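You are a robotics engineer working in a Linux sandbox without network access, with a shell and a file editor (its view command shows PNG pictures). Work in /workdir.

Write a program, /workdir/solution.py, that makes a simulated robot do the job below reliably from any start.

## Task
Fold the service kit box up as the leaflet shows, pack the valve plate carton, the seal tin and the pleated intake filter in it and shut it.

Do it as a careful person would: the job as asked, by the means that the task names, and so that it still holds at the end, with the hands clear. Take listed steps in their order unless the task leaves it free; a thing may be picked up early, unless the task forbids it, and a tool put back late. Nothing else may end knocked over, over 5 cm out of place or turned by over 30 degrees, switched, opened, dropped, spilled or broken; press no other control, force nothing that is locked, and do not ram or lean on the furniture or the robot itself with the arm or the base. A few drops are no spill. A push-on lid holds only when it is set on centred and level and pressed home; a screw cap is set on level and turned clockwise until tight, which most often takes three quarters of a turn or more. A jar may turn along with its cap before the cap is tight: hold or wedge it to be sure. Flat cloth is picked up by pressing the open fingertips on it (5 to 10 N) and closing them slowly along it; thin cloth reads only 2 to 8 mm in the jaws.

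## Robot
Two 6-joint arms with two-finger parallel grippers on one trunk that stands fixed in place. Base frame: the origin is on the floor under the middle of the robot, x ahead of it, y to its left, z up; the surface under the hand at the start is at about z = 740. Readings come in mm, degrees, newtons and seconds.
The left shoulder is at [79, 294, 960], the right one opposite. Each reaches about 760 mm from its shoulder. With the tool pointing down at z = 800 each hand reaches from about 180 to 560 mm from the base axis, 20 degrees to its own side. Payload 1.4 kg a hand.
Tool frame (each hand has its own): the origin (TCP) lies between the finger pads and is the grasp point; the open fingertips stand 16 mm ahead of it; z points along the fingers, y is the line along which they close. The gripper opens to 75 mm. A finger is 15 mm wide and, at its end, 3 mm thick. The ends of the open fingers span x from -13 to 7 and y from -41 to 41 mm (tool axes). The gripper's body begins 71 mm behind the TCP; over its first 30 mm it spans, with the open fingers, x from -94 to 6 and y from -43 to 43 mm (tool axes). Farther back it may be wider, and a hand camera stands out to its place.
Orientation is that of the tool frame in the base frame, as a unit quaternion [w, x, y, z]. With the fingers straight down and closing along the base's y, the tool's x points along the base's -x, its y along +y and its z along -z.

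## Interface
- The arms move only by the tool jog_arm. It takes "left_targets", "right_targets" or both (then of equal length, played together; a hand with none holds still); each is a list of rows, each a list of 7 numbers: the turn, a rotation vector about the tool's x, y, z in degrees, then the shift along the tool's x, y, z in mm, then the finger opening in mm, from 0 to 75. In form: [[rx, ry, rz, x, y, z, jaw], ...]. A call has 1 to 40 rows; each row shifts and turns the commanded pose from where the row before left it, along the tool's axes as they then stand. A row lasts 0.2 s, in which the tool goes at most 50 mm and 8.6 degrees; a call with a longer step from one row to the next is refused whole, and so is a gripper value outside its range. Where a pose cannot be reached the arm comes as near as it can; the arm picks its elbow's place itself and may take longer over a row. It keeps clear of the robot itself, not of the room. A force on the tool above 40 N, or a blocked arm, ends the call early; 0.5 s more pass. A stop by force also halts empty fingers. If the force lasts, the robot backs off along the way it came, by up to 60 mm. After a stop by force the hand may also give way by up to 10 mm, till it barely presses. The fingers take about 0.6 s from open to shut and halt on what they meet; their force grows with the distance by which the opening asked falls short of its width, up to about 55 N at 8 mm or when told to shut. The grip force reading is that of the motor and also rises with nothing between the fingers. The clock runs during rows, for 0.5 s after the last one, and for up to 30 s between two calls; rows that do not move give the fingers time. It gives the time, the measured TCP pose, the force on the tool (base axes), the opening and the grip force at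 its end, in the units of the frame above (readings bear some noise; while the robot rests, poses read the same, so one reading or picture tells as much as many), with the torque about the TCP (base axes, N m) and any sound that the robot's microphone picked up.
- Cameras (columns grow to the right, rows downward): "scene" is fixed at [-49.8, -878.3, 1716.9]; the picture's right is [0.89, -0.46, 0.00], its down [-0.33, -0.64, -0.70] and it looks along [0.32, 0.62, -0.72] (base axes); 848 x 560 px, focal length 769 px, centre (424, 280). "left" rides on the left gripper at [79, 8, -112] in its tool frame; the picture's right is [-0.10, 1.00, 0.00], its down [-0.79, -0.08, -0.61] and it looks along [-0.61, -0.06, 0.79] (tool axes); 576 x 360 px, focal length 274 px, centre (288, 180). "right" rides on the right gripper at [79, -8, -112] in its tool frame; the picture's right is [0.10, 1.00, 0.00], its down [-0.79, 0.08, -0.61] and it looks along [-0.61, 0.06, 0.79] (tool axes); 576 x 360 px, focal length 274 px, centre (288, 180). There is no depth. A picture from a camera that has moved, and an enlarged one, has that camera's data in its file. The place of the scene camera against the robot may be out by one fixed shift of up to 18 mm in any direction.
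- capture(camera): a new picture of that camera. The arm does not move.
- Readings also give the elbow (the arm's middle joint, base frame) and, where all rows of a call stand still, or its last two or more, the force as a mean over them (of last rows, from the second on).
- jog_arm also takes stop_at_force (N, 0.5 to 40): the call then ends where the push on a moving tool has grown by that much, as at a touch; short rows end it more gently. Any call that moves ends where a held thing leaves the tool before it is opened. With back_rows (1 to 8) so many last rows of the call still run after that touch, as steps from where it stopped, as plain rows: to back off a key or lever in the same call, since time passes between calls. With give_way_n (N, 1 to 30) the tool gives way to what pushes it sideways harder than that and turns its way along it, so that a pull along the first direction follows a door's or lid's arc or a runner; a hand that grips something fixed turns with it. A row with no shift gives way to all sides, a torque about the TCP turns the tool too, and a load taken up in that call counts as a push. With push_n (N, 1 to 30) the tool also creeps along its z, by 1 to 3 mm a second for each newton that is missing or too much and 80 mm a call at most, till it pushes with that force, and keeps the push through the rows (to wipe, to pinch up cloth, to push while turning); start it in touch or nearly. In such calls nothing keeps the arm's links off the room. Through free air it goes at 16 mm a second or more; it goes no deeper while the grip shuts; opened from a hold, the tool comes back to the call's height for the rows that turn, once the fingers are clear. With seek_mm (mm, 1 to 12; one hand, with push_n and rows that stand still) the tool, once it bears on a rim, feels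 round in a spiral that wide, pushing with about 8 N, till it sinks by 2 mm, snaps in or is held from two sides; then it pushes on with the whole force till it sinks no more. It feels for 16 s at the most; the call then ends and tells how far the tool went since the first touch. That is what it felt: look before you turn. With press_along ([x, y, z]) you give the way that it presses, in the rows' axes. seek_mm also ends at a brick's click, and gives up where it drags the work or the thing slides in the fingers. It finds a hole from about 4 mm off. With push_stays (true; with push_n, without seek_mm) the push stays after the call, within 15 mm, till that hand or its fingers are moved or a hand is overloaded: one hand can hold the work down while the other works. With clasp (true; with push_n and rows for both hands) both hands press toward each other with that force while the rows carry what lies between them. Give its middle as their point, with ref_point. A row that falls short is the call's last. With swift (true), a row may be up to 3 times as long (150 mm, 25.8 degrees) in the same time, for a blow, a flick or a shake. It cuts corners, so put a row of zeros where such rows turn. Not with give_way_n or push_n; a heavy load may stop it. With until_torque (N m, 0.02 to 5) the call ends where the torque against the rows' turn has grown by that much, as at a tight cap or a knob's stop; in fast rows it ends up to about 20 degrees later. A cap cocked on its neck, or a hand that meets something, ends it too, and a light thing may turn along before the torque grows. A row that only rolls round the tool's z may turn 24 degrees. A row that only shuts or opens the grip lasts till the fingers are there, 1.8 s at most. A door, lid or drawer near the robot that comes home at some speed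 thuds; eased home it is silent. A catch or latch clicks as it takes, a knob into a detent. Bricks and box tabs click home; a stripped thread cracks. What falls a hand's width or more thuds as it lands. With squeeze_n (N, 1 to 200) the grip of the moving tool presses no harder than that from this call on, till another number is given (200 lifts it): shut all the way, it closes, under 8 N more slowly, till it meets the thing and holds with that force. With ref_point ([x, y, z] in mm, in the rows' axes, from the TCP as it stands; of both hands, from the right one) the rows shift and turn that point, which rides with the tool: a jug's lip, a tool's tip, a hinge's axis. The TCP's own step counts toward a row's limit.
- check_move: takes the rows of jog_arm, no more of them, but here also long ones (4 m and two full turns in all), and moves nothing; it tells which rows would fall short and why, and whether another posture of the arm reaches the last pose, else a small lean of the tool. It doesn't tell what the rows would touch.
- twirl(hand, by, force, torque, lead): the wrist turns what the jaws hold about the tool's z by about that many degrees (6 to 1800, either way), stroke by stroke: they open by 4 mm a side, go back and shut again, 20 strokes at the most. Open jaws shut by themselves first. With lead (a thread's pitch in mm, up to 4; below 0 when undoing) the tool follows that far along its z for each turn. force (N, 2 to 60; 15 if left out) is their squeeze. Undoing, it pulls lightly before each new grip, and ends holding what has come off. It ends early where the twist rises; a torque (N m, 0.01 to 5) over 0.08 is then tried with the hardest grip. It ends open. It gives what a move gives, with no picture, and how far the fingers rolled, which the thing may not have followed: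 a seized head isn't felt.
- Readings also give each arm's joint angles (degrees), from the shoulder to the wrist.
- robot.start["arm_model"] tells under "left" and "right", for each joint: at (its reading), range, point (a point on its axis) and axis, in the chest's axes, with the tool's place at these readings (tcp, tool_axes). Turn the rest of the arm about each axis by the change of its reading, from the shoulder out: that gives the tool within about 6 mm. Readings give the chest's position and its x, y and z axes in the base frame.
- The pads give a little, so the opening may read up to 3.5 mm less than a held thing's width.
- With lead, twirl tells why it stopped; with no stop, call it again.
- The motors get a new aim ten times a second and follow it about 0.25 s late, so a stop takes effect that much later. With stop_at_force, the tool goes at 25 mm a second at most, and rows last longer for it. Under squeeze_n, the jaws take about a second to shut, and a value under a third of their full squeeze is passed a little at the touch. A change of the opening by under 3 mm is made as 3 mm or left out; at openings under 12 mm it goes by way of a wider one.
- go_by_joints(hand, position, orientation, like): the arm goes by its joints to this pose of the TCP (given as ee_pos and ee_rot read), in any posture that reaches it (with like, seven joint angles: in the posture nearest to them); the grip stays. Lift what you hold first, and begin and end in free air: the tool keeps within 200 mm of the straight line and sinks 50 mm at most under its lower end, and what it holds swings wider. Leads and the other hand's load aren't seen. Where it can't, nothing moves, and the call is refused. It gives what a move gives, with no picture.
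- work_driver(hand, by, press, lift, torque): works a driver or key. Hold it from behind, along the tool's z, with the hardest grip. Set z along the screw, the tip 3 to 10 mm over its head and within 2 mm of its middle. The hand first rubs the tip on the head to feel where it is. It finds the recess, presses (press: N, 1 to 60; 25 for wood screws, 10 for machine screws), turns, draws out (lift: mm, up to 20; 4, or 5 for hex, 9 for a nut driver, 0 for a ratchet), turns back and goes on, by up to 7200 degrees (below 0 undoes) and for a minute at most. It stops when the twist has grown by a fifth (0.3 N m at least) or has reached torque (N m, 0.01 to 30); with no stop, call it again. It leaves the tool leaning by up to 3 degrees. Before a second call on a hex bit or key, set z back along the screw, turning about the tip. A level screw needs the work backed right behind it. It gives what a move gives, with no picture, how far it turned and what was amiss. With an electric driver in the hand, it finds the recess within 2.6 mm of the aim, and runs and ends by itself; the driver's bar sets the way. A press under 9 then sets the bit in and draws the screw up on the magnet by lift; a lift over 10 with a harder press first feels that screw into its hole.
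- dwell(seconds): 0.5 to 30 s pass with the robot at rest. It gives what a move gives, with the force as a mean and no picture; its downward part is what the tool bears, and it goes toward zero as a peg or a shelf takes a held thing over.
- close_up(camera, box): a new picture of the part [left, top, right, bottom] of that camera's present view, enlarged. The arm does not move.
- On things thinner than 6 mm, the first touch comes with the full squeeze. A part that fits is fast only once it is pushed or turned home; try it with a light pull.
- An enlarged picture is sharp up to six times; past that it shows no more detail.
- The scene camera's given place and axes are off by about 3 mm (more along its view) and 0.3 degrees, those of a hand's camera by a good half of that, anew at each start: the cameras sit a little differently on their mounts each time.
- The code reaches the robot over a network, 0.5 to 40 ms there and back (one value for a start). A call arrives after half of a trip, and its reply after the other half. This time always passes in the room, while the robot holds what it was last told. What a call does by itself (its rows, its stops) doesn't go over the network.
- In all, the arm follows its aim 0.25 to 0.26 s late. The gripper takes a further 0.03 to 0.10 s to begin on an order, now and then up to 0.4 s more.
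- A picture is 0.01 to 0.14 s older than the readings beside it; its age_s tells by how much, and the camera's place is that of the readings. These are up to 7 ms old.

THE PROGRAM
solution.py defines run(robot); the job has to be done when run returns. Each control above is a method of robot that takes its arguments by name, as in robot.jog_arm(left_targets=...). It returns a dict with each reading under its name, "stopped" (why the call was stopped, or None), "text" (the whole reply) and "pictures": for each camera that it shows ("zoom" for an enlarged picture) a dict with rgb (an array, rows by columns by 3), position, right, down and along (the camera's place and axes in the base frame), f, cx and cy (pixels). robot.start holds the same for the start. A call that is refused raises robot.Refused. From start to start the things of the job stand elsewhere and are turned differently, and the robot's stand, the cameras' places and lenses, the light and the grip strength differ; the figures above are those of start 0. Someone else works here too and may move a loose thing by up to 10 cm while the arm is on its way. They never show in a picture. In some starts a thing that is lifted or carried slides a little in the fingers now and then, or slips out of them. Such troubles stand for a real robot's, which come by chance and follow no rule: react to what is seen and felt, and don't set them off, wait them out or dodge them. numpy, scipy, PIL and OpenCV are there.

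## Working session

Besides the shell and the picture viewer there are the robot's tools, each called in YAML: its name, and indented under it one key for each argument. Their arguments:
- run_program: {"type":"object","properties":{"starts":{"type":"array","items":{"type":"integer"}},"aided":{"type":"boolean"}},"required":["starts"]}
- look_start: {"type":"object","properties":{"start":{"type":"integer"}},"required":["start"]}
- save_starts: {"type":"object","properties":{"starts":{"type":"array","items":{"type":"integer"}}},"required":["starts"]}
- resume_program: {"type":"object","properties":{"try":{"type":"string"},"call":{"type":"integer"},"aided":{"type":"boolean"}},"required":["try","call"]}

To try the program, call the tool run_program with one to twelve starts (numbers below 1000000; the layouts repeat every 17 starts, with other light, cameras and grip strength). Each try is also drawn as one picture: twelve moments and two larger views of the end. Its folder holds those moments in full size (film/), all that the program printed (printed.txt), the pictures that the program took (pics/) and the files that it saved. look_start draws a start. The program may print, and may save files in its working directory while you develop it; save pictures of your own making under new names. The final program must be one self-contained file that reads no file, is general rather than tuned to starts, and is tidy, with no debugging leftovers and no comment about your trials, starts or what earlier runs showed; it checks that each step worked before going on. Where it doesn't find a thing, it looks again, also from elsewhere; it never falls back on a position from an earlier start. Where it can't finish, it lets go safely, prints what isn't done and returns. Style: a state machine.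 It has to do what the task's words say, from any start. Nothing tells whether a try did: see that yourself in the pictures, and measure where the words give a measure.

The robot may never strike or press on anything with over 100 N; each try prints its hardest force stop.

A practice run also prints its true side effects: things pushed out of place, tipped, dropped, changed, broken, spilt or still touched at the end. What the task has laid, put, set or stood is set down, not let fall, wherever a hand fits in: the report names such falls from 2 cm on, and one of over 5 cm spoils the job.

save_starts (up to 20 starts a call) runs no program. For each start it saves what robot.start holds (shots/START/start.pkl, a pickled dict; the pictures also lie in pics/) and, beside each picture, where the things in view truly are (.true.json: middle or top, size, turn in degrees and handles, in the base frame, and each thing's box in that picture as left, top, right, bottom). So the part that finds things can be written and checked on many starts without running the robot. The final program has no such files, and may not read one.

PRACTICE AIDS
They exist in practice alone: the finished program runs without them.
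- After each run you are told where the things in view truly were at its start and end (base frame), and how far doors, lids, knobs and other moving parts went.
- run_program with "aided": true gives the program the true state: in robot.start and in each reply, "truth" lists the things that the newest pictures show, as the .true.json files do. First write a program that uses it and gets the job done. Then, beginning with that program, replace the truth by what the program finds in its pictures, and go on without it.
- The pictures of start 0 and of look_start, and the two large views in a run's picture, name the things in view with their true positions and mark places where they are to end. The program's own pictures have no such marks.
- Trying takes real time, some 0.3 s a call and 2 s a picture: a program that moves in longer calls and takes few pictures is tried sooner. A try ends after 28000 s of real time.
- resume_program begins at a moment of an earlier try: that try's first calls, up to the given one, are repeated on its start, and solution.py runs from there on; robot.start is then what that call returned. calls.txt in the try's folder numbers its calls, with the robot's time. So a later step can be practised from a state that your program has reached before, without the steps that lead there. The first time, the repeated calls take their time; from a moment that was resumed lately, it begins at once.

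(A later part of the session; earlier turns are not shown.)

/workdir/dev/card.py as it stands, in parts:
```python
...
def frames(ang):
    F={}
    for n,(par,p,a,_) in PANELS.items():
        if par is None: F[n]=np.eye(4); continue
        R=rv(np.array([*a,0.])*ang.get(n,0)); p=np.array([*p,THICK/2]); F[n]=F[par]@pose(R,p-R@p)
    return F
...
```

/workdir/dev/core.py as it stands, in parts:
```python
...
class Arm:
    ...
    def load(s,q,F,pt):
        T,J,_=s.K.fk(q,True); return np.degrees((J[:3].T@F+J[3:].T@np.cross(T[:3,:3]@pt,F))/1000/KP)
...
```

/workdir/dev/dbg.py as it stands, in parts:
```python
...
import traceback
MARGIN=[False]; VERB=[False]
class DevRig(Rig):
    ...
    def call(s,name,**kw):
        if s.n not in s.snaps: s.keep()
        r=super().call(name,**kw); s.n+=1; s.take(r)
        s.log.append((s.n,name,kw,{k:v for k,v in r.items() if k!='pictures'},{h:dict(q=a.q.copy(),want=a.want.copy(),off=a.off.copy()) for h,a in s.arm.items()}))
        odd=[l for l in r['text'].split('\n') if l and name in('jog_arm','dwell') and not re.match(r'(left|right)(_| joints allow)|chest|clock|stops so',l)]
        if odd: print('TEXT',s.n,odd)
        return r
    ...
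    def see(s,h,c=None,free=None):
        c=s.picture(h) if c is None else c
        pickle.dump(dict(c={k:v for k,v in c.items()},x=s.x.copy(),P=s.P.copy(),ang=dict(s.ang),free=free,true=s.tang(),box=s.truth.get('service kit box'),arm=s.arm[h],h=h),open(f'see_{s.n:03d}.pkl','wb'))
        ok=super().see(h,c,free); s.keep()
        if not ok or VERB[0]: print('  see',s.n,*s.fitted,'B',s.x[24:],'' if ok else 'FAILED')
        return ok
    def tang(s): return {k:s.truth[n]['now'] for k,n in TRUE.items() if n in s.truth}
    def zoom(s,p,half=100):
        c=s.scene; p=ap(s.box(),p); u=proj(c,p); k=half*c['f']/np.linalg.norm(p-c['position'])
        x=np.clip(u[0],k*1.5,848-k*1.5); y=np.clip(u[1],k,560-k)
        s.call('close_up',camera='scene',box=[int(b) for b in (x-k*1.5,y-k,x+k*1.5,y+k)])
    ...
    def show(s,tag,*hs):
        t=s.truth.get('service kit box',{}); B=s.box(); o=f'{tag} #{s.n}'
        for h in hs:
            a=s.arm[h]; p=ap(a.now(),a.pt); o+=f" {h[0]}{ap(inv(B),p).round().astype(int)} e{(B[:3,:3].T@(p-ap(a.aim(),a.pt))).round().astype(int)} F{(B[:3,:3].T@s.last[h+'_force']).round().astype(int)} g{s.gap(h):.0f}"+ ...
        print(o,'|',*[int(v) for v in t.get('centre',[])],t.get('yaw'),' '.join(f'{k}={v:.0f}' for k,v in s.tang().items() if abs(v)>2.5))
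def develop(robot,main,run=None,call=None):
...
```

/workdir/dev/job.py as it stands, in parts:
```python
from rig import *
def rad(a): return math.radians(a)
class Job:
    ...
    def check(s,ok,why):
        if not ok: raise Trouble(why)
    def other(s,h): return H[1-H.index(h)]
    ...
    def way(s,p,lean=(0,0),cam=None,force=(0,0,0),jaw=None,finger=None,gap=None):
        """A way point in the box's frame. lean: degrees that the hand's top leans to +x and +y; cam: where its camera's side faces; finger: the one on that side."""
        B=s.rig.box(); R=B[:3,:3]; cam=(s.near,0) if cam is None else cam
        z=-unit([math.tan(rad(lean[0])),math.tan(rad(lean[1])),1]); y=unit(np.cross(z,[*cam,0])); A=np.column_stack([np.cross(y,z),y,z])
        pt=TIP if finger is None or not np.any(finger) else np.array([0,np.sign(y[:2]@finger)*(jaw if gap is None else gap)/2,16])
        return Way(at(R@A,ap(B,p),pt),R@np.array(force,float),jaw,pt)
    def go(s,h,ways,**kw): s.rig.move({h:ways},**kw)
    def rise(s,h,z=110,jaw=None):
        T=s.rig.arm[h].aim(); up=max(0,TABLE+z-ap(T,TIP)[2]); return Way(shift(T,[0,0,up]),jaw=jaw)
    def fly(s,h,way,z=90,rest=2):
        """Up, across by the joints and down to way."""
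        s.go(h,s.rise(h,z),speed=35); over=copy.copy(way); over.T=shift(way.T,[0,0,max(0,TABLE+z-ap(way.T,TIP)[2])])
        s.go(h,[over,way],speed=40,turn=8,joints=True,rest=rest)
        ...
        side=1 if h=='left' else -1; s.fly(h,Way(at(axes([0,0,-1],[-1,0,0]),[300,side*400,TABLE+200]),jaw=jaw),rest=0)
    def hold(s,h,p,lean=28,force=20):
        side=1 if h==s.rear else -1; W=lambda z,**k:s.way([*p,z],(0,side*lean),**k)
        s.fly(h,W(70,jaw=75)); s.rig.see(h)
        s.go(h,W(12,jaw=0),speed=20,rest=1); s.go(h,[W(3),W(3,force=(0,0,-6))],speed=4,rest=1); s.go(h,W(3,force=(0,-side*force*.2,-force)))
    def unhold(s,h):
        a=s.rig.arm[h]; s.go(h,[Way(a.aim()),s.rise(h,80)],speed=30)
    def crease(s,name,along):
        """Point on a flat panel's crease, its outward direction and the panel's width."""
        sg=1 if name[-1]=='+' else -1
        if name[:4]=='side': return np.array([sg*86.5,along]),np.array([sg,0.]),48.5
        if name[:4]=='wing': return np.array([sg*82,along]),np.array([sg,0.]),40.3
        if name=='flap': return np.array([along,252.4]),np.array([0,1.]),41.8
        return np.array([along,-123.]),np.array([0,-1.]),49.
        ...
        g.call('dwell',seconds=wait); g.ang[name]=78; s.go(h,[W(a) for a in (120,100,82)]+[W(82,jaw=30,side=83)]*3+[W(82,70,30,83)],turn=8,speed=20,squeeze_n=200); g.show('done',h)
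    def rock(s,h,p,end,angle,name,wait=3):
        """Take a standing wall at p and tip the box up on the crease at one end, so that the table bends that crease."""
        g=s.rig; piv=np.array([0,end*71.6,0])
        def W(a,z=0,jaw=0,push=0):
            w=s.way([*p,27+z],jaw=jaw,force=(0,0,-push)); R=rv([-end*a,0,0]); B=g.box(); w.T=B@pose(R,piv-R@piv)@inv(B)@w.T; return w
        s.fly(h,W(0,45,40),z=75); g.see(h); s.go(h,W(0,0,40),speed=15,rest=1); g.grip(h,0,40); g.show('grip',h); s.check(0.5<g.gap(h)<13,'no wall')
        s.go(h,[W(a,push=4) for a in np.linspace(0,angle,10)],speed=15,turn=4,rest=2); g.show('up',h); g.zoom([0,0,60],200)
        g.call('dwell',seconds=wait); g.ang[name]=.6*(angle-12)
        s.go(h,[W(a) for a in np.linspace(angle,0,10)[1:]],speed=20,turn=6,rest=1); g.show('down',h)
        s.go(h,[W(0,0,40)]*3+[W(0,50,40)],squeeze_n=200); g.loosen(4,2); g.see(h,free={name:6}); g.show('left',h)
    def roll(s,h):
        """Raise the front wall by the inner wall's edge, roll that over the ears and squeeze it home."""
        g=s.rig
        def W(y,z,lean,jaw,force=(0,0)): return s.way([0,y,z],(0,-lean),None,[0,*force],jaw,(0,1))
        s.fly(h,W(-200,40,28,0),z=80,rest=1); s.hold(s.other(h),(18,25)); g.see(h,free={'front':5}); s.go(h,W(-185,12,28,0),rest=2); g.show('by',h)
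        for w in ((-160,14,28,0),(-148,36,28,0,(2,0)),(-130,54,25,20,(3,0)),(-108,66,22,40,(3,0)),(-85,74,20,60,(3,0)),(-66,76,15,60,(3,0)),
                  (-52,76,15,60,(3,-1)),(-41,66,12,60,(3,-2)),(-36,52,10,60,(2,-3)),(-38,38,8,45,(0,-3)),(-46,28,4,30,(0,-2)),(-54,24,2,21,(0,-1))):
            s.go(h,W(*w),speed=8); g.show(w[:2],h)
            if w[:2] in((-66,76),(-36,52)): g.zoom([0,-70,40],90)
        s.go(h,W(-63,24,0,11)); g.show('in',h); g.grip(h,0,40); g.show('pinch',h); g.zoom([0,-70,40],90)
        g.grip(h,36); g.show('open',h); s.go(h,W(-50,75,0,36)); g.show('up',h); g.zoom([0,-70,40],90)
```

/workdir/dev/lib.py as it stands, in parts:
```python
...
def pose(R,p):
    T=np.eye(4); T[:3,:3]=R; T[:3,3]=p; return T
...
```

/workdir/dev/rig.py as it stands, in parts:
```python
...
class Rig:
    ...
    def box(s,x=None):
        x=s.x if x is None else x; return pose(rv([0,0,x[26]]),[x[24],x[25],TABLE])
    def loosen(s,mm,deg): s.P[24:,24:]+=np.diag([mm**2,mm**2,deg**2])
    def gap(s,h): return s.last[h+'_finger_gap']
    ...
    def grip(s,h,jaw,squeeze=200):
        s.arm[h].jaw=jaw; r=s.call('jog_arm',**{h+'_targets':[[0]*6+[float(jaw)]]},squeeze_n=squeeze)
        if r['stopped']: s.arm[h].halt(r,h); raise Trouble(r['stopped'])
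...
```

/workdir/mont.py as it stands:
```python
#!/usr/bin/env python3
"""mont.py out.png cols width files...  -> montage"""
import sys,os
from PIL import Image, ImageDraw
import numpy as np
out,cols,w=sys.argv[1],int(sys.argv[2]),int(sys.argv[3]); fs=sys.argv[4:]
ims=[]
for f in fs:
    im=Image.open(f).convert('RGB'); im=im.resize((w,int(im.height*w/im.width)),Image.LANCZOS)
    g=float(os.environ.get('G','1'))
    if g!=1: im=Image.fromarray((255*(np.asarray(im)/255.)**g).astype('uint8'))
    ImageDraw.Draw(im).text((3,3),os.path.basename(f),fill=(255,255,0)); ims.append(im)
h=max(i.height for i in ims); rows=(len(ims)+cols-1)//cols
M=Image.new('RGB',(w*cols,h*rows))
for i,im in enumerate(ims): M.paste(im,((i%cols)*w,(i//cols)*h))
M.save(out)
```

```bash
cd /workdir && head -14 runs/045_start6/printed.txt; ls runs/045_start6/pics runs/045_start6/film; python - <<'E'
import pickle
L=pickle.load(open('runs/045_start6/log.pkl','rb'))
for n,name,kw,r,a in L[:18]:
    t=[x for x in r.get('truth',[]) if x['name']=='service kit box']
    print(n,name,r.get('clock'),[k for k in kw if 'targ' in k],t and (t[0]['centre'],t[0]['yaw'],t[0]['tilt']),r.get('left_ee_pos'),r.get('right_ee_pos'),r.get('left_finger_gap'))
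E
```

```text
  see 165 left 221 0.29 [ 0.1  0.5 -0.1  0.2  1.7 -0.8] {} B [371.7 -41.9 180.1] 
grip #167 l[ 57 -70  24] e[ 2  0 -3] F[0 0 3] g2 | 373 -40 741 179.0 side+=78 side-=80 fear+=89 fear-=79 bear+=78 bear-=77
up #168 l[ 68 -94  18] e[13 -7 -3] F[1 0 8] g2 | 337 -43 781 162.0 front=32 side+=71 side-=80 fear+=71 fear-=78 bear+=78 bear-=77
down #171 l[ 52 -64  31] e[-3  6  4] F[ 5 -5  2] g2 | 351 -71 744 160.0 front=15 side+=78 side-=80 fear+=70 fear-=78 bear+=78 bear-=77
  see 173 left 26 0.42 [-0.2  0.  -0.3 -5.   3.4  2.1] {'front': 17} B [371.7 -41.9 180.1] FAILED
left #173 l[ 45 -64  84] e[-10   6   7] F[ 0  0 -3] g40 | 351 -71 742 160.0 front=14 side+=78 side-=80 fear+=70 fear-=78 bear+=78 bear-=77
  see 178 right 13 1.59 [ 0.5 -0.8  0.4 -4.1 -3.8 -2.7] {} B [371.7 -41.9 180.1] FAILED
  see 182 left 11 2.35 [ 1.   0.2  0.1 -0.  -6.  -1.7] {'front': 21} B [371.7 -41.9 180.1] FAILED
by #183 l[   2 -187    9] e[ 2 -2 -3] F[-1 -2  2] g0 | 351 -70 741 160.0 front=14 side+=78 side-=80 fear+=70 fear-=78 bear+=78 bear-=77
(-160, 14) #184 l[  -2 -159   15] e[-2  1  1] F[ 4 -2  2] g0 | 351 -70 741 160.0 front=14 side+=78 side-=80 fear+=70 fear-=78 bear+=78 bear-=77
(-148, 36) #185 l[  -6 -142   38] e[-6  6  2] F[-1  0 -3] g0 | 351 -70 741 160.0 front=14 side+=78 side-=80 fear+=70 fear-=78 bear+=78 bear-=77
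(-130, 54) #186 l[  -5 -116   62] e[-5 14  8] F[ 1 -1 -4] g20 | 351 -70 741 160.0 front=14 side+=78 side-=80 fear+=70 fear-=78 bear+=78 bear-=77
(-108, 66) #187 l[ -5 -93  74] e[-5 15  8] F[-2 -1 -4] g40 | 351 -70 741 160.0 front=14 side+=78 side-=80 fear+=70 fear-=78 bear+=78 bear-=77
(-85, 74) #188 l[ -4 -70  84] e[-4 15 10] F[ 6 -4  1] g60 | 351 -70 741 160.0 front=14 side+=78 side-=80 fear+=70 fear-=78 bear+=78 bear-=77
runs/045_start6/film:
00_203s.png
01_216s.png
02_216s.png
03_231s.png
04_248s.png
05_261s.png
06_261s.png
07_275s.png
08_290s.png
09_305s.png
10_305s.png
11_309s.png

runs/045_start6/pics:
207_left.json
207_left.png
211_zoom.json
211_zoom.png
216_left.json
216_left.png
221_right.json
221_right.png
226_left.json
226_left.png
234_zoom.json
234_zoom.png
238_zoom.json
238_zoom.png
245_zoom.json
245_zoom.png
248_zoom.json
248_zoom.png
160 jog_arm 257.9 ['right_targets'] ([374.0, -42.0, 742.0], 180.0, 0) [304.2, 23.0, 830.4] [383.1, -191.0, 833.0] 30.0
161 jog_arm 258.6 ['right_targets'] ([374.0, -42.0, 742.0], 180.0, 0) [304.2, 22.9, 830.5] [376.7, -192.2, 840.4] 30.0
162 jog_arm 260.8 ['right_targets'] ([374.0, -42.0, 742.0], 180.0, 0) [304.3, 22.6, 830.7] [308.3, -401.0, 955.6] 30.0
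163 jog_arm 261.5 ['left_targets'] ([374.0, -42.0, 742.0], 180.0, 0) [303.8, 23.0, 833.6] [308.2, -401.4, 955.9] 30.0
164 jog_arm 263.2 ['left_targets'] ([374.0, -42.0, 742.0], 180.0, 0) [312.5, 21.9, 828.2] [308.3, -401.5, 956.1] 39.9
165 capture None [] ([374.0, -42.0, 742.0], 180.0, 0) None None None
166 jog_arm 264.7 ['left_targets'] ([374.0, -42.0, 742.0], 180.0, 0) [315.1, 21.8, 785.6] [308.3, -401.5, 956.2] 39.9
167 jog_arm 266.4 ['left_targets'] ([373.0, -40.0, 741.0], 179.0, 0) [314.7, 21.8, 784.7] [308.4, -401.6, 956.3] 2.1
168 jog_arm 271.1 ['left_targets'] ([337.0, -43.0, 781.0], 162.0, 32) [304.0, 60.9, 780.0] [308.7, -401.9, 956.6] 2.4
169 close_up None [] ([337.0, -43.0, 781.0], 162.0, 32) None None None
170 dwell 274.7 [] ([337.0, -43.0, 781.0], 162.0, 33) [303.9, 60.9, 779.9] [308.8, -402.0, 956.9] 2.4
171 jog_arm 277.2 ['left_targets'] ([351.0, -71.0, 744.0], 160.0, 2) [319.3, 16.3, 791.2] [308.9, -402.1, 957.0] 2.4
172 jog_arm 279.0 ['left_targets'] ([351.0, -71.0, 742.0], 160.0, 0) [326.1, 15.9, 844.1] [308.9, -402.1, 957.1] 40.2
173 capture None [] ([351.0, -71.0, 742.0], 160.0, 0) None None None
174 jog_arm 279.8 ['left_targets'] ([351.0, -71.0, 742.0], 160.0, 0) [321.2, 20.1, 844.6] [309.1, -401.9, 957.4] 40.2
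175 jog_arm 281.7 ['left_targets'] ([351.0, -71.0, 742.0], 160.0, 0) [368.4, 164.8, 795.9] [309.1, -402.0, 957.5] 0.0
176 jog_arm 282.4 ['right_targets'] ([351.0, -71.0, 742.0], 160.0, 0) [368.9, 164.8, 795.9] [309.1, -402.0, 957.5] 0.0
177 jog_arm 285.6 ['right_targets'] ([351.0, -71.0, 742.0], 160.0, 0) [368.9, 164.7, 795.7] [350.7, -68.8, 820.8] 0.0
```

```bash
cd /workdir && python - <<'E'
s=open('dev/job.py').read()
i=s.index("    def rock(s"); j=s.index("    def roll(s,h):")
s=s[:i]+'''    def rock(s,h,sg,angle=38,wait=3):
        """Take a front ear, seat it on the base and tip the box up, so that the table bends the front wall's crease."""
        g=s.rig
        def W(seat,a=0,z=0,jaw=0,push=0):
            w=s.way([sg*47,-71,34+z],jaw=jaw,force=(0,0,-push)); B=g.box()
            w.T=B@about([0,-71.6,0],[a,0,0])@about([sg*86.5,0,1.5],[0,-sg*seat,0])@about([sg*88,-68,0],[0,0,-sg*seat*.3])@inv(B)@w.T; return w
        s.fly(h,W(0,0,40,40),z=75); g.see(h); s.go(h,W(0,0,0,40),speed=15,rest=1); g.grip(h,0,30); g.show('grip',h); s.check(0.5<g.gap(h)<9,'no ear')
        s.go(h,[W(14),W(14,push=8)],turn=4,rest=1); g.show('seat',h)
        for a in (10,20,30,angle): s.go(h,W(14,a,push=8),speed=15,turn=3); g.show('up',h)
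        g.zoom([0,0,60],200)
        g.call('dwell',seconds=wait); g.ang['front']=.6*(angle-12)
        s.go(h,[W(14,a,push=8) for a in np.linspace(angle,0,6)[1:]]+[W(14),W(4)],speed=20,turn=5,rest=1); g.show('down',h)
        s.go(h,[W(4,jaw=40)]*3+[W(4,0,50,40)],squeeze_n=200); g.loosen(4,2); s.check(g.see(h,free={'front':6}),'lost'); g.show('left',h)
'''+s[j:]
s=s.replace("def rad(a):","def about(p,turn): R=rv(turn); return pose(R,p-R@np.array(p,float))\ndef rad(a):")
open('dev/job.py','w').write(s)
s=open('dev/dbg.py').read()
s=s.replace("""' '.join(f'{k}={v:.0f}' for k,v in s.tang().items() if abs(v)>2.5))""","""' '.join(f'{k}={v:.0f}' for k,v in s.tang().items() if abs(v-SHOWN.get(k,0))>1.5))
        SHOWN.update({k:v for k,v in s.tang().items() if abs(v-SHOWN.get(k,0))>1.5})""").replace("MARGIN=[False];","SHOWN={}; MARGIN=[False];")
open('dev/dbg.py','w').write(s)
E
cat > solution.py <<'E'
import sys; sys.path.insert(0,'/workdir/dev')
from dbg import *
def run(robot): develop(robot,main,'045',162)
def main(j,g):
    VERB[0]=True
    j.rock('left',1)
    j.roll('left')
E
python dev/dry.py 6
```

```text
dry time 46 calls 203
```

resume_program:
  try: "045_start6"
  call: 162
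  aided: true

```text
start 6: the program ran to its end; ended at 313 s after 45 calls; force stops 0; side effects: kit box is still touched; kit box inner is still touched; kit box left back ear is still touched; picture: runs/046_start6/film.png
truly, at the start (base frame, mm): service kit box middle [384.0, -87.0, 741.0], turned 168.0 degrees; valve plate carton middle [414.0, -471.0, 749.0], turned 103.0 degrees; service kit box inside top [383.0, -89.0, 743.0], turned 168.0 degrees; seal tin middle [338.0, 272.0, 750.0], turned 96.0 degrees; pleated intake filter middle [457.0, 211.0, 751.0], turned 125.0 degrees; service kit box lid middle [345.0, -270.0, 741.0], turned to 0.0 degrees (shut 90.0, open 0.0); service kit box back wall middle [364.0, -181.0, 741.0], turned to -0.0 degrees (shut 90.0, open 0.0); service kit box right front ear middle [295.0, 31.0, 741.0], turned to -0.0 degrees (shut 90.0, open 0.0); service kit box right lid wing middle [247.0, -252.0, 741.0], turned to 0.0 degrees (shut 90.0, open 0.0); service kit box right back ear middle [256.0, -158.0, 741.0], turned to 0.0 degrees (shut 90.0, open 0.0); service kit box inner wall middle [414.0, 60.0, 741.0], turned to 0.0 degrees (shut 90.0, open 0.0); service kit box wall top middle [409.0, 33.0, 741.0], turned to -0.0 degrees (shut 90.0, open 0.0); service kit box lid flap middle [328.0, -354.0, 741.0], turned to 0.0 degrees (shut 90.0, open 0.0); service kit box left lid wing middle [443.0, -293.0, 741.0], turned to 0.0 degrees (shut 90.0, open 0.0); service kit box front wall middle [403.0, 7.0, 741.0], turned to -0.0 degrees (shut 90.0, open 0.0); service kit box left back ear middle [472.0, -203.0, 741.0], turned to 0.0 degrees (shut 90.0, open 0.0)
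truly, at the end (base frame, mm): service kit box middle [371.0, -37.0, 741.0], turned 177.0 degrees; valve plate carton middle [414.0, -471.0, 749.0], turned 103.0 degrees; service kit box inside top [371.0, -39.0, 743.0], turned 177.0 degrees; seal tin middle [338.0, 272.0, 750.0], turned 96.0 degrees; pleated intake filter middle [457.0, 211.0, 751.0], turned 125.0 degrees; service kit box inner wall middle [374.0, 26.0, 804.0], turned to 5.5 degrees (shut 90.0, open 0.0); service kit box wall top middle [375.0, 48.0, 789.0], turned to 71.7 degrees (shut 90.0, open 0.0); service kit box right back ear middle [302.0, -108.0, 770.0], turned to 77.7 degrees (shut 90.0, open 0.0); service kit box back wall middle [366.0, -133.0, 741.0], turned to 0.1 degrees (shut 90.0, open 0.0); service kit box front wall middle [375.0, 43.0, 764.0], turned to 69.7 degrees (shut 90.0, open 0.0); service kit box right side middle [280.0, -33.0, 765.0], turned to 79.0 degrees (shut 90.0, open 0.0); service kit box left front ear middle [435.0, 30.0, 769.0], turned to 85.5 degrees (shut 90.0, open 0.0); service kit box right front ear middle [312.0, 37.0, 771.0], turned to 84.5 degrees (shut 90.0, open 0.0); service kit box left back ear middle [432.0, -119.0, 769.0], turned to 67.8 degrees (shut 90.0, open 0.0); service kit box left side middle [461.0, -42.0, 765.0], turned to 82.0 degrees (shut 90.0, open 0.0); service kit box lid middle [361.0, -223.0, 742.0], turned to -0.0 degrees (shut 90.0, open 0.0)
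truly, parts that move: service kit box lid turns from 90 (shut) to 0 (open) degrees: 0 at the start, 0 to 0.7 on the way, -0 at the end; service kit box back wall turns from 90 (shut) to 0 (open) degrees: -0 at the start, -0.9 to 0.5 on the way, 0.1 at the end; service kit box right front ear turns from 90 (shut) to 0 (open) degrees: -0 at the start, -0 to 114.2 on the way, 84.5 at the end; service kit box right lid wing turns from 90 (shut) to 0 (open) degrees: 0 at the start, 0 to 0.2 on the way, 0.2 at the end; service kit box right back ear turns from 90 (shut) to 0 (open) degrees: 0 at the start, 0 to 77.9 on the way, 77.7 at the end; service kit box inner wall turns from 90 (shut) to 0 (open) degrees: 0 at the start, 0 to 12.5 on the way, 5.5 at the end; service kit box wall top turns from 90 (shut) to 0 (open) degrees: -0 at the start, -0 to 92.9 on the way, 71.7 at the end; service kit box lid flap turns from 90 (shut) to 0 (open) degrees: 0 at the start, 0 to 0 on the way, 0 at the end
9 -39 766 178.0 front=20 fear+=91
up #171 l[ 35 -78  21] e[-5  2 -1] F[-7  5  4] g2 | 379 -34 777 178.0 front=30
up #172 l[ 35 -81  19] e[-5  2 -2] F[-1  2  9] g2 | 379 -29 785 178.0 front=38
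down #175 l[ 47 -73  31] e[ 3 -3  0] F[-6  4 -1] g2 | 371 -37 742 177.0 front=18 side+=83 fear+=89
  see 177 left 153 0.4 [ 0.8 -1.4  2.3  7.4  1.7 -3.5] {'front': 22} B [371.8 -37.5 177.5] 
left #177 l[ 35 -57  83] e[-7  4  6] F[-1  0 -2] g40 | 371 -37 742 177.0 side+=79 fear+=80
  see 182 right 74 0.28 [-0.3 -0.1 -0.  -2.   1.5 -0.2] {} B [371.8 -38.7 177.4] 
  see 186 left 103 0.19 [ 0.2  0.1  0.6  4.7 -0.7  1.1] {'front': 18} B [371.3 -37.2 177.2] 
by #187 l[   2 -186   11] e[ 2 -1 -1] F[0 0 2] g0 | 371 -37 741 177.0 bear-=70
(-160, 14) #188 l[   0 -161   14] e[ 0 -1  0] F[ 5 -1  1] g0 | 371 -37 741 177.0 
(-148, 36) #189 l[  -1 -150   37] e[-1 -2  1] F[ 0 -4 -3] g0 | 371 -37 741 177.0 front=28 top=4 inner=3
(-130, 54) #190 l[  -2 -126   61] e[-2  4  7] F[-1 -4 -3] g20 | 371 -37 741 177.0 front=44 top=9 inner=8
(-108, 66) #191 l[  -3 -101   73] e[-3  7  7] F[ 0 -3 -3] g40 | 371 -37 741 177.0 front=62 fear+=81 fear-=83
(-85, 74) #192 l[ -2 -78  80] e[-2  7  6] F[ 7 -5  0] g60 | 371 -37 741 177.0 front=81 top=6 inner=5 side+=76 fear+=87 fear-=88
(-66, 76) #193 l[ -2 -63  81] e[-2  3  5] F[ 7 -6  0] g60 | 371 -37 741 177.0 front=91 fear+=92 fear-=93
(-52, 76) #195 l[ -1 -55  79] e[-1 -3  3] F[ 7 -9  2] g60 | 371 -37 741 177.0 front=93 top=12 inner=9 fear+=102 fear-=110
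(-41, 66) #196 l[ -1 -43  71] e[-1 -2  5] F[ 7 -9  5] g60 | 371 -37 741 177.0 top=35 inner=12 fear+=107 fear-=121 bear-=69
(-36, 52) #197 l[ -1 -36  61] e[-1  0  9] F[ 6 -7  7] g60 | 371 -37 741 177.0 top=57 side+=79 fear+=114
(-38, 38) #199 l[ -1 -37  58] e[-1  1 20] F[ 6 -7 11] g45 | 371 -37 741 177.0 top=61 fear-=112
(-46, 28) #200 l[ -1 -38  55] e[-1  8 27] F[ 6 -6 12] g30 | 371 -37 741 177.0 top=67 side+=83 side-=83
(-54, 24) #201 l[ -1 -40  54] e[-1 14 30] F[ 7 -4 12] g21 | 371 -37 741 177.0 top=72 inner=10 side+=84
in #202 l[ -2 -45  53] e[-2 18 29] F[ 7 -4 11] g11 | 371 -37 741 177.0 front=91 top=76 inner=9 side-=86 fear+=111 fear-=110
pinch #203 l[ -3 -44  53] e[-3 19 29] F[ 0  1 10] g0 | 371 -37 741 177.0 front=87 top=79 fear+=106 fear-=105
open #205 l[ -4 -46  52] e[-4 17 28] F[ 2 -1 10] g36 | 371 -37 741 177.0 front=74 top=93 side+=89 side-=89 fear+=92 fear-=88
up #206 l[ -4 -46  79] e[-4  4  4] F[ 0  0 -1] g36 | 371 -37 741 177.0 front=70 top=72 inner=6 side+=79 side-=82 fear+=84 fear-=86
```

```bash
cd /workdir && head -8 runs/046_start6/printed.txt; python mont.py v/a.png 3 620 runs/046_start6/pics/*zoom.png
```

```text
  see 165 left 177 0.69 [ 0.5  0.2 -0.3  1.2  2.5  0.2] {} B [371.9 -41.9 180. ] FAILED
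grip #167 l[ 49 -70  32] e[ 2  1 -2] F[ 3 -1  4] g2 | 373 -39 742 179.0 side+=78 side-=80 fear+=90 fear-=79 bear+=78 bear-=77
seat #168 l[ 37 -66  21] e[-3  2 -2] F[ 4 -3  7] g2 | 379 -44 742 179.0 side+=91 fear+=93
up #169 l[ 36 -70  22] e[-4  2 -1] F[-7  5  4] g2 | 379 -43 754 178.0 front=10
up #170 l[ 35 -74  22] e[-5  2 -1] F[-7  5  5] g2 | 379 -39 766 178.0 front=20 fear+=91
up #171 l[ 35 -78  21] e[-5  2 -1] F[-7  5  4] g2 | 379 -34 777 178.0 front=30
up #172 l[ 35 -81  19] e[-5  2 -2] F[-1  2  9] g2 | 379 -29 785 178.0 front=38
down #175 l[ 47 -73  31] e[ 3 -3  0] F[-6  4 -1] g2 | 371 -37 742 177.0 front=18 side+=83 fear+=89
```

View /workdir/v/a.png

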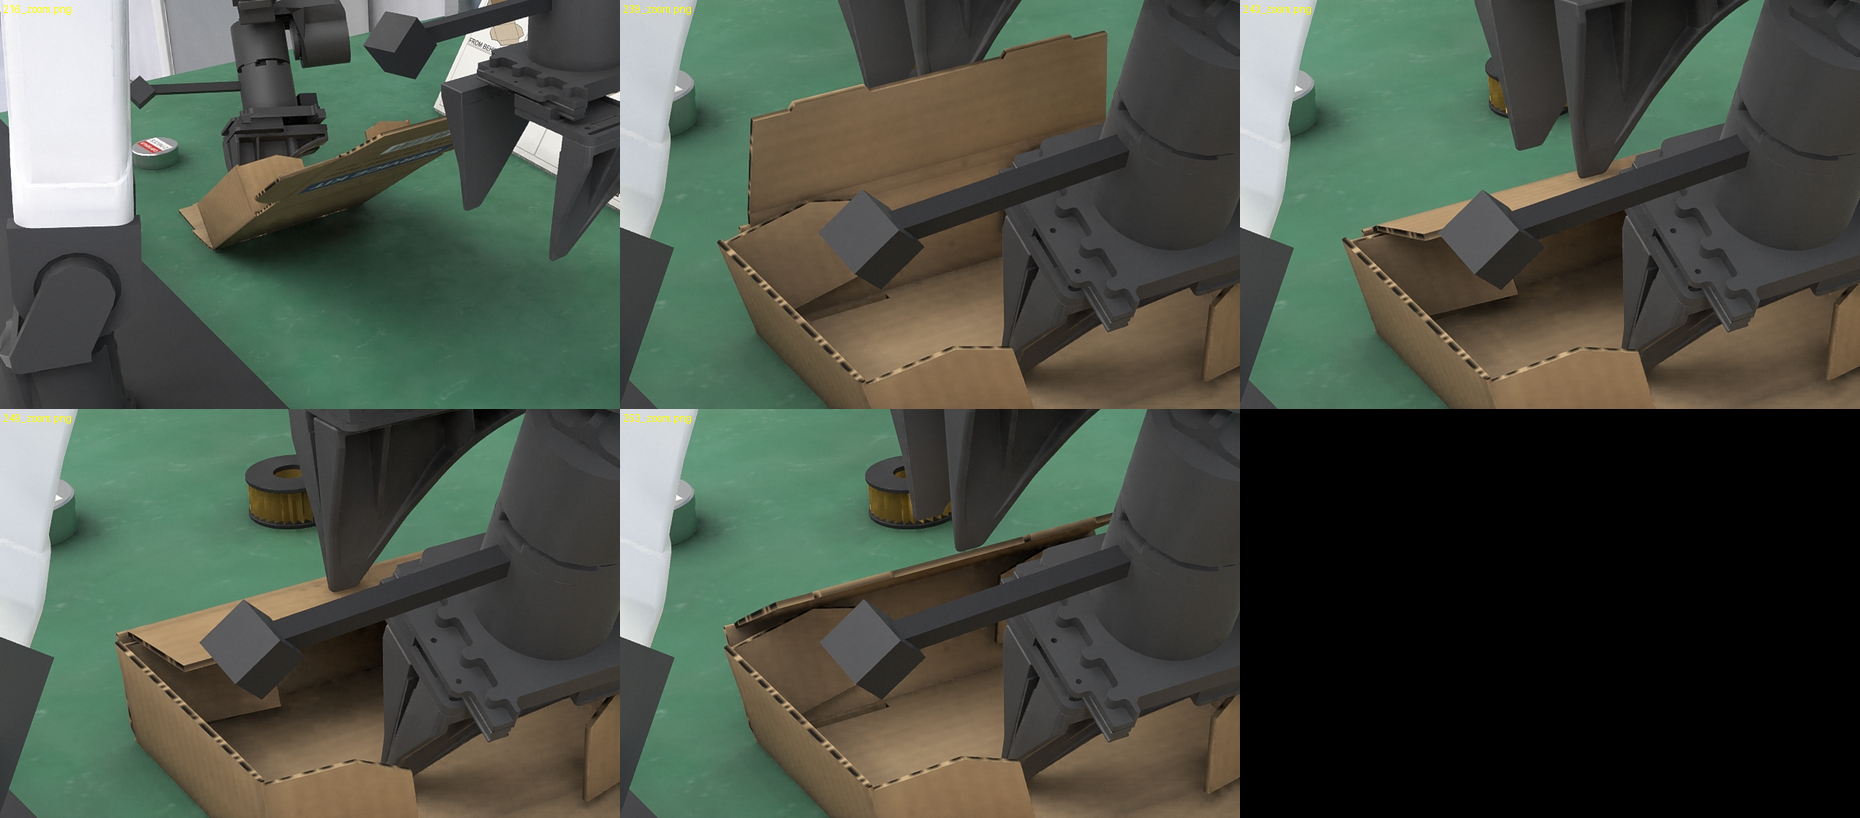

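```bash
cd /workdir
python - <<'E'
s=open('dev/job.py').read()
j=s.index("    def roll(s,h):")
s=s[:j]+'''    def roll(s,h):
        """Raise the front wall by the inner wall's edge, roll that over the ears and squeeze it home."""
        g=s.rig
        def W(y,z,lean,jaw,force=(0,0)): return s.way([0,y,z],(0,-lean),None,[0,*force],jaw,(0,1))
        s.fly(h,W(-200,40,28,0),z=80,rest=1); s.hold(s.other(h),(25,14),24); g.see(h,free={'front':5}); s.go(h,W(-185,12,28,0),rest=2); g.show('by',h)
        s.go(h,[W(-160,14,28,0),W(-148,36,28,0,(1,0)),W(-130,54,28,20,(1,0)),W(-108,66,28,40,(1,0)),W(-92,74,28,50,(1,0))],speed=12); g.show('raised',h)
        for w in ((-82,84,28,55,(1,0)),(-70,87,28,55,(1,0)),(-52,78,30,52,(1,-1)),(-40,62,30,47,(0,-2)),(-39,45,20,41,(0,-3)),(-46,31,10,30,(0,-2)),(-54,24,4,20,(0,-1))):
            s.go(h,W(*w),speed=6); g.show(w[:2],h)
            if w[:2] in((-40,62),(-46,31)): g.zoom([0,-70,40],90)
        s.go(h,W(-63,22,0,11)); g.show('in',h); g.grip(h,0,40); g.show('pinch',h); g.zoom([0,-70,40],90)
        g.grip(h,36); g.show('open',h); s.go(h,W(-50,75,0,36)); g.show('up',h); g.zoom([0,-70,40],90)
'''
open('dev/job.py','w').write(s)
E
cat > solution.py <<'E'
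import sys; sys.path.insert(0,'/workdir/dev')
from dbg import *
def run(robot): develop(robot,main,'046',177)
def main(j,g):
    j.roll('left')
E
python dev/dry.py 6
```

```text
dry time 25 calls 201
```

resume_program:
  try: "046_start6"
  call: 177
  aided: true

```text
start 6: the program ran to its end; ended at 311 s after 26 calls; force stops 0; side effects: kit box is still touched; kit box inner is still touched; picture: runs/047_start6/film.png
truly, at the start (base frame, mm): service kit box middle [384.0, -87.0, 741.0], turned 168.0 degrees; valve plate carton middle [414.0, -471.0, 749.0], turned 103.0 degrees; service kit box inside top [383.0, -89.0, 743.0], turned 168.0 degrees; seal tin middle [338.0, 272.0, 750.0], turned 96.0 degrees; pleated intake filter middle [457.0, 211.0, 751.0], turned 125.0 degrees; service kit box lid middle [345.0, -270.0, 741.0], turned to 0.0 degrees (shut 90.0, open 0.0); service kit box back wall middle [364.0, -181.0, 741.0], turned to -0.0 degrees (shut 90.0, open 0.0); service kit box right front ear middle [295.0, 31.0, 741.0], turned to -0.0 degrees (shut 90.0, open 0.0); service kit box right lid wing middle [247.0, -252.0, 741.0], turned to 0.0 degrees (shut 90.0, open 0.0); service kit box right back ear middle [256.0, -158.0, 741.0], turned to 0.0 degrees (shut 90.0, open 0.0); service kit box inner wall middle [414.0, 60.0, 741.0], turned to 0.0 degrees (shut 90.0, open 0.0); service kit box wall top middle [409.0, 33.0, 741.0], turned to -0.0 degrees (shut 90.0, open 0.0); service kit box lid flap middle [328.0, -354.0, 741.0], turned to 0.0 degrees (shut 90.0, open 0.0); service kit box left lid wing middle [443.0, -293.0, 741.0], turned to 0.0 degrees (shut 90.0, open 0.0); service kit box front wall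 middle [403.0, 7.0, 741.0], turned to -0.0 degrees (shut 90.0, open 0.0); service kit box left back ear middle [472.0, -203.0, 741.0], turned to 0.0 degrees (shut 90.0, open 0.0)
truly, at the end (base frame, mm): service kit box middle [371.0, -37.0, 741.0], turned 177.0 degrees; valve plate carton middle [414.0, -471.0, 749.0], turned 103.0 degrees; service kit box inside top [371.0, -39.0, 743.0], turned 177.0 degrees; seal tin middle [338.0, 272.0, 750.0], turned 96.0 degrees; pleated intake filter middle [457.0, 211.0, 751.0], turned 125.0 degrees; service kit box inner wall middle [374.0, 21.0, 819.0], turned to 3.8 degrees (shut 90.0, open 0.0); service kit box wall top middle [374.0, 28.0, 793.0], turned to 4.6 degrees (shut 90.0, open 0.0); service kit box front wall middle [374.0, 31.0, 766.0], turned to 96.9 degrees (shut 90.0, open 0.0); service kit box right back ear middle [294.0, -107.0, 775.0], turned to 77.7 degrees (shut 90.0, open 0.0); service kit box right side middle [274.0, -32.0, 763.0], turned to 63.7 degrees (shut 90.0, open 0.0); service kit box back wall middle [366.0, -133.0, 741.0], turned to 0.1 degrees (shut 90.0, open 0.0); service kit box left front ear middle [446.0, 20.0, 776.0], turned to 105.2 degrees (shut 90.0, open 0.0); service kit box right front ear middle [302.0, 27.0, 776.0], turned to 105.2 degrees (shut 90.0, open 0.0); service kit box left back ear middle [440.0, -115.0, 775.0], turned to 77.0 degrees (shut 90.0, open 0.0); service kit box left side middle [468.0, -42.0, 763.0], turned to 63.8 degrees (shut 90.0, open 0.0); service kit box lid middle [361.0, -223.0, 742.0], turned to -0.0 degrees (shut 90.0, open 0.0)
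truly, parts that move: service kit box lid turns from 90 (shut) to 0 (open) degrees: 0 at the start, 0 to 0.7 on the way, -0 at the end; service kit box back wall turns from 90 (shut) to 0 (open) degrees: -0 at the start, -0.9 to 0.5 on the way, 0.1 at the end; service kit box right front ear turns from 90 (shut) to 0 (open) degrees: -0 at the start, -0 to 150.3 on the way, 105.2 at the end; service kit box right lid wing turns from 90 (shut) to 0 (open) degrees: 0 at the start, 0 to 0.2 on the way, 0.2 at the end; service kit box right back ear turns from 90 (shut) to 0 (open) degrees: 0 at the start, 0 to 77.9 on the way, 77.7 at the end; service kit box inner wall turns from 90 (shut) to 0 (open) degrees: 0 at the start, 0 to 6.6 on the way, 3.8 at the end; service kit box wall top turns from 90 (shut) to 0 (open) degrees: -0 at the start, -0 to 8.7 on the way, 4.6 at the end; service kit box lid flap turns from 90 (shut) to 0 (open) degrees: 0 at the start, 0 to 0 on the way, 0 at the end
by #187 l[   3 -186   11] e[ 3 -1 -1] F[0 0 2] g0 | 371 -37 741 177.0 front=18 side+=78 side-=80 fear+=80 fear-=78 bear+=78 bear-=77
raised #188 l[ -1 -99  73] e[-1 -7 -1] F[-2 -4 -3] g50 | 371 -37 741 177.0 front=64 top=7 inner=6 side-=78 fear+=82 fear-=82
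(-82, 84) #189 l[ -1 -86  81] e[-1 -4 -3] F[-1 -3 -5] g55 | 371 -37 741 177.0 front=75 side+=76 fear+=85 fear-=85
(-70, 87) #190 l[ -1 -75  84] e[-1 -5 -3] F[ 4 -4 -1] g55 | 371 -37 741 177.0 front=83 fear+=88 fear-=88
(-52, 78) #191 l[ -1 -58  78] e[-1 -6  0] F[ 5 -7  3] g52 | 371 -37 741 177.0 front=94 fear+=104 fear-=104
(-40, 62) #192 l[ -2 -62  56] e[ -2 -22  -6] F[ 4 -8  6] g48 | 371 -37 741 177.0 front=97 top=5 inner=2 side-=74 fear+=127 fear-=125
(-39, 45) #194 l[ -1 -56  54] e[ -1 -17   9] F[ 6 -9 10] g41 | 371 -37 741 177.0 front=103 side+=72 side-=69 fear+=148 fear-=138
(-46, 31) #195 l[ -1 -55  53] e[-1 -9 22] F[ 5 -8 12] g30 | 371 -37 741 177.0 front=105 top=3 side+=69 fear+=150 fear-=145
(-54, 24) #197 l[  0 -55  52] e[ 0 -1 28] F[ 6 -7 12] g20 | 371 -37 741 177.0 side+=67 side-=66 fear+=148
in #198 l[  0 -56  52] e[ 0  7 31] F[ 5 -5 12] g11 | 371 -37 741 177.0 fear+=141 fear-=139
pinch #199 l[ -2 -65  27] e[-2 -2  5] F[ 0 -3  3] g0 | 371 -37 741 177.0 front=98 top=7 inner=6 fear+=109 fear-=108
open #201 l[ -2 -76  28] e[ -2 -13   6] F[ 0 -3  4] g36 | 371 -37 741 177.0 front=104 side+=63 side-=62 fear+=134 fear-=134
up #202 l[ -5 -60  74] e[ -5 -10  -1] F[-1 -2 -5] g36 | 371 -37 741 177.0 front=97 top=5 inner=4 fear+=105 fear-=105
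```

```bash
cd /workdir
python - <<'E'
s=open('dev/job.py').read()
i=s.index("    def hold(s"); j=s.index("    def unhold(")
s=s[:i]+'''    def hold(s,h,p,lean=28,force=20,look=True):
        side=1 if h==s.rear else -1; W=lambda z,**k:s.way([*p,z],(0,side*lean),**k)
        s.fly(h,W(75,jaw=75 if look else 0))
        if look: s.rig.see(h)
        s.go(h,[W(75,jaw=0)]*2+[W(14)],speed=20,rest=1); s.go(h,[W(3),W(3,force=(0,0,-6))],speed=4,rest=1); s.go(h,W(3,force=(0,-side*force*lean/140,-force)))
'''+s[j:]
j=s.index("    def roll(s,h):")
s=s[:j]+'''    def chain(s,f,t,i,r,lean,jaw,force=(0,0)):
        """The inner fingertip r along the inner wall's outer face, with the front wall's three creases at f, t and i."""
        p=ap(frames({'front':f,'top':t,'inner':i})['inner'],[0,-126.6-r,0]); y=p[1]-3*max(0,math.sin(rad(f+t+i)))
        return s.way([0,y,p[2]],(0,-lean),None,[0,*force],jaw,(0,1))
    def curl(s,h):
        """With the front wall held flat, bend the crease at its top."""
        g=s.rig; o=s.other(h); W=lambda y,z,force=(0,0):s.way([0,y,z],(0,-28),None,[0,*force],0)
        s.fly(h,W(-200,40),z=80,rest=1); g.see(h,free={'front':5}); s.go(h,[W(-185,10),W(-162,10)],speed=12,rest=2); g.show('by',h)
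        s.hold(o,(10,-101),10,16); g.show('held',h,o)
        s.go(h,[W(-154,14,(1,1)),W(-144,24,(2,1)),W(-135,32,(3,1))],speed=5,rest=2); g.show('bent',h); g.zoom([0,-90,40],110); g.call('dwell',seconds=2)
        s.go(h,W(-170,18),speed=15); g.show('back',h); s.unhold(o); g.ang.update(front=10,top=38,inner=3); g.show('free',h)
    def roll(s,h):
        """Raise the front wall by the inner wall, roll that over the ears and squeeze it home."""
        g=s.rig; s.hold(s.other(h),(25,14),24,look=False)
        s.go(h,[s.chain(10,38,3,26,28,0),s.chain(30,48,6,26,28,20,(1,1)),s.chain(55,53,7,28,28,45,(1,0))],speed=8); g.show('raised',h)
        for w in ((70,54,7,30,28,50,(1,0)),(78,56,7,32,28,50,(1,-1)),(82,70,8,33,30,48,(0,-2)),(85,85,10,33,30,46,(0,-3)),(86,88,30,33,22,42,(0,-4)),(88,90,55,31,12,30,(0,-3)),(89,90,75,29,4,19,(0,-1))):
            s.go(h,s.chain(*w),speed=6); g.show(w[:3],h)
            if w[:3] in((85,85,10),(88,90,55)): g.zoom([0,-70,40],90)
        s.go(h,s.chain(90,90,90,28,0,11)); g.show('in',h); g.grip(h,0,40); g.show('pinch',h); g.zoom([0,-70,40],90)
        g.grip(h,36); g.show('open',h); s.go(h,s.rise(h,75)); g.show('up',h); g.zoom([0,-70,40],90)
'''
open('dev/job.py','w').write(s)
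E
cat > solution.py <<'E'
import sys; sys.path.insert(0,'/workdir/dev')
from dbg import *
def run(robot): develop(robot,main,'046',177)
def main(j,g):
    j.curl('left'); j.roll('left')
E
python dev/dry.py 6
```

```text
dry time 42 calls 211
```

resume_program:
  try: "046_start6"
  call: 177
  aided: true

```text
start 6: the program ran to its end; ended at 299 s after 11 calls; force stops 0; side effects: kit box front is still touched; kit box inner is still touched; kit box left front ear is still touched; picture: runs/048_start6/film.png
truly, at the start (base frame, mm): service kit box middle [384.0, -87.0, 741.0], turned 168.0 degrees; valve plate carton middle [414.0, -471.0, 749.0], turned 103.0 degrees; service kit box inside top [383.0, -89.0, 743.0], turned 168.0 degrees; seal tin middle [338.0, 272.0, 750.0], turned 96.0 degrees; pleated intake filter middle [457.0, 211.0, 751.0], turned 125.0 degrees; service kit box lid middle [345.0, -270.0, 741.0], turned to 0.0 degrees (shut 90.0, open 0.0); service kit box back wall middle [364.0, -181.0, 741.0], turned to -0.0 degrees (shut 90.0, open 0.0); service kit box right front ear middle [295.0, 31.0, 741.0], turned to -0.0 degrees (shut 90.0, open 0.0); service kit box right lid wing middle [247.0, -252.0, 741.0], turned to 0.0 degrees (shut 90.0, open 0.0); service kit box right back ear middle [256.0, -158.0, 741.0], turned to 0.0 degrees (shut 90.0, open 0.0); service kit box inner wall middle [414.0, 60.0, 741.0], turned to 0.0 degrees (shut 90.0, open 0.0); service kit box wall top middle [409.0, 33.0, 741.0], turned to -0.0 degrees (shut 90.0, open 0.0); service kit box lid flap middle [328.0, -354.0, 741.0], turned to 0.0 degrees (shut 90.0, open 0.0); service kit box left lid wing middle [443.0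, -293.0, 741.0], turned to 0.0 degrees (shut 90.0, open 0.0); service kit box front wall middle [403.0, 7.0, 741.0], turned to -0.0 degrees (shut 90.0, open 0.0); service kit box left back ear middle [472.0, -203.0, 741.0], turned to 0.0 degrees (shut 90.0, open 0.0)
truly, at the end (base frame, mm): service kit box middle [371.0, -37.0, 749.0], turned 177.0 degrees; valve plate carton middle [414.0, -471.0, 749.0], turned 103.0 degrees; service kit box inside top [371.0, -38.0, 751.0], turned 177.0 degrees; seal tin middle [338.0, 272.0, 750.0], turned 96.0 degrees; pleated intake filter middle [457.0, 211.0, 751.0], turned 125.0 degrees; service kit box front wall middle [376.0, 58.0, 741.0], turned to 6.4 degrees (shut 90.0, open 0.0); service kit box wall top middle [377.0, 86.0, 742.0], turned to 11.7 degrees (shut 90.0, open 0.0); service kit box inner wall middle [378.0, 111.0, 752.0], turned to 10.3 degrees (shut 90.0, open 0.0); service kit box right front ear middle [312.0, 43.0, 770.0], turned to 79.5 degrees (shut 90.0, open 0.0); service kit box left front ear middle [437.0, 37.0, 770.0], turned to 78.3 degrees (shut 90.0, open 0.0); service kit box right side middle [280.0, -30.0, 773.0], turned to 78.5 degrees (shut 90.0, open 0.0); service kit box left side middle [461.0, -39.0, 773.0], turned to 80.0 degrees (shut 90.0, open 0.0); service kit box right back ear middle [302.0, -104.0, 786.0], turned to 77.7 degrees (shut 90.0, open 0.0); service kit box left back ear middle [432.0, -111.0, 786.0], turned to 77.0 degrees (shut 90.0, open 0.0); service kit box back wall middle [366.0, -132.0, 760.0], turned to -0.9 degrees (shut 90.0, open 0.0); service kit box lid middle [361.0, -222.0, 768.0], turned to -0.0 degrees (shut 90.0, open 0.0)
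truly, parts that move: service kit box lid turns from 90 (shut) to 0 (open) degrees: 0 at the start, 0 to 0 on the way, -0 at the end; service kit box back wall turns from 90 (shut) to 0 (open) degrees: -0 at the start, -0.9 to -0 on the way, -0.9 at the end; service kit box right front ear turns from 90 (shut) to 0 (open) degrees: -0 at the start, -0 to 79.8 on the way, 79.5 at the end; service kit box right lid wing turns from 90 (shut) to 0 (open) degrees: 0 at the start, 0 to 0.2 on the way, 0.2 at the end; service kit box right back ear turns from 90 (shut) to 0 (open) degrees: 0 at the start, 0 to 77.7 on the way, 77.7 at the end; service kit box inner wall turns from 90 (shut) to 0 (open) degrees: 0 at the start, 0 to 10.3 on the way, 10.3 at the end; service kit box wall top turns from 90 (shut) to 0 (open) degrees: -0 at the start, -0 to 11.7 on the way, 11.7 at the end; service kit box lid flap turns from 90 (shut) to 0 (open) degrees: 0 at the start, 0 to 0 on the way, 0 at the end
by #181 l[  -1 -162   11] e[-1  0  1] F[ 5 -1  4] g0 | 371 -37 742 177.0 front=18 side+=79 side-=80 fear+=80 fear-=78 bear+=78 bear-=77
held #187 l[  -1 -166    7] e[-1 -4 -3] F[ 5 -1  2] g0 r[  13 -103    1] e[ 3 -2 -2] F[ 1  1 18] g0 | 371 -37 749 177.0 front=6 top=10 inner=9
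TEXT 188 ['left hand out of reach, approached as far as the arm can: row 3 (row 3: the arm would meet the other arm; short by 5.0 mm and 0.0 degrees)']
TROUBLE left hand out of reach, approached as far as the arm can: row 3 (row 3: the arm would meet the other arm; short by 5.0 mm and 0.0 degrees)
end #188 l[  -2 -164   10] e[0 0 0] F[ 0 -5 -6] g0 r[  13 -103    1] e[ 3 -2 -2] F[ 0  1 18] g0 | 371 -37 749 177.0
```

```bash
cd /workdir && python - <<'E'
s=open('dev/job.py').read()
s=s.replace("s.way([0,y,z],(0,-28),None,[0,*force],0)","s.way([-10,y,z],(0,-34),None,[0,*force],0)").replace("s.hold(o,(10,-101),10,16)","s.hold(o,(19,-99),28,16)")
s=s.replace("[W(-154,14,(1,1)),W(-144,24,(2,1)),W(-135,32,(3,1))],speed=5,rest=2); g.show('bent',h)","[W(-154,14,(1,1)),W(-144,24,(2,1)),W(-135,32,(2,1))],speed=5,rest=2); g.show('bent',h)")
open('dev/job.py','w').write(s)
E
sed -i 's/    j.curl/    MARGIN[0]=True; j.curl/' solution.py; python dev/dry.py 6
```

```text
dry time 41 calls 211
```

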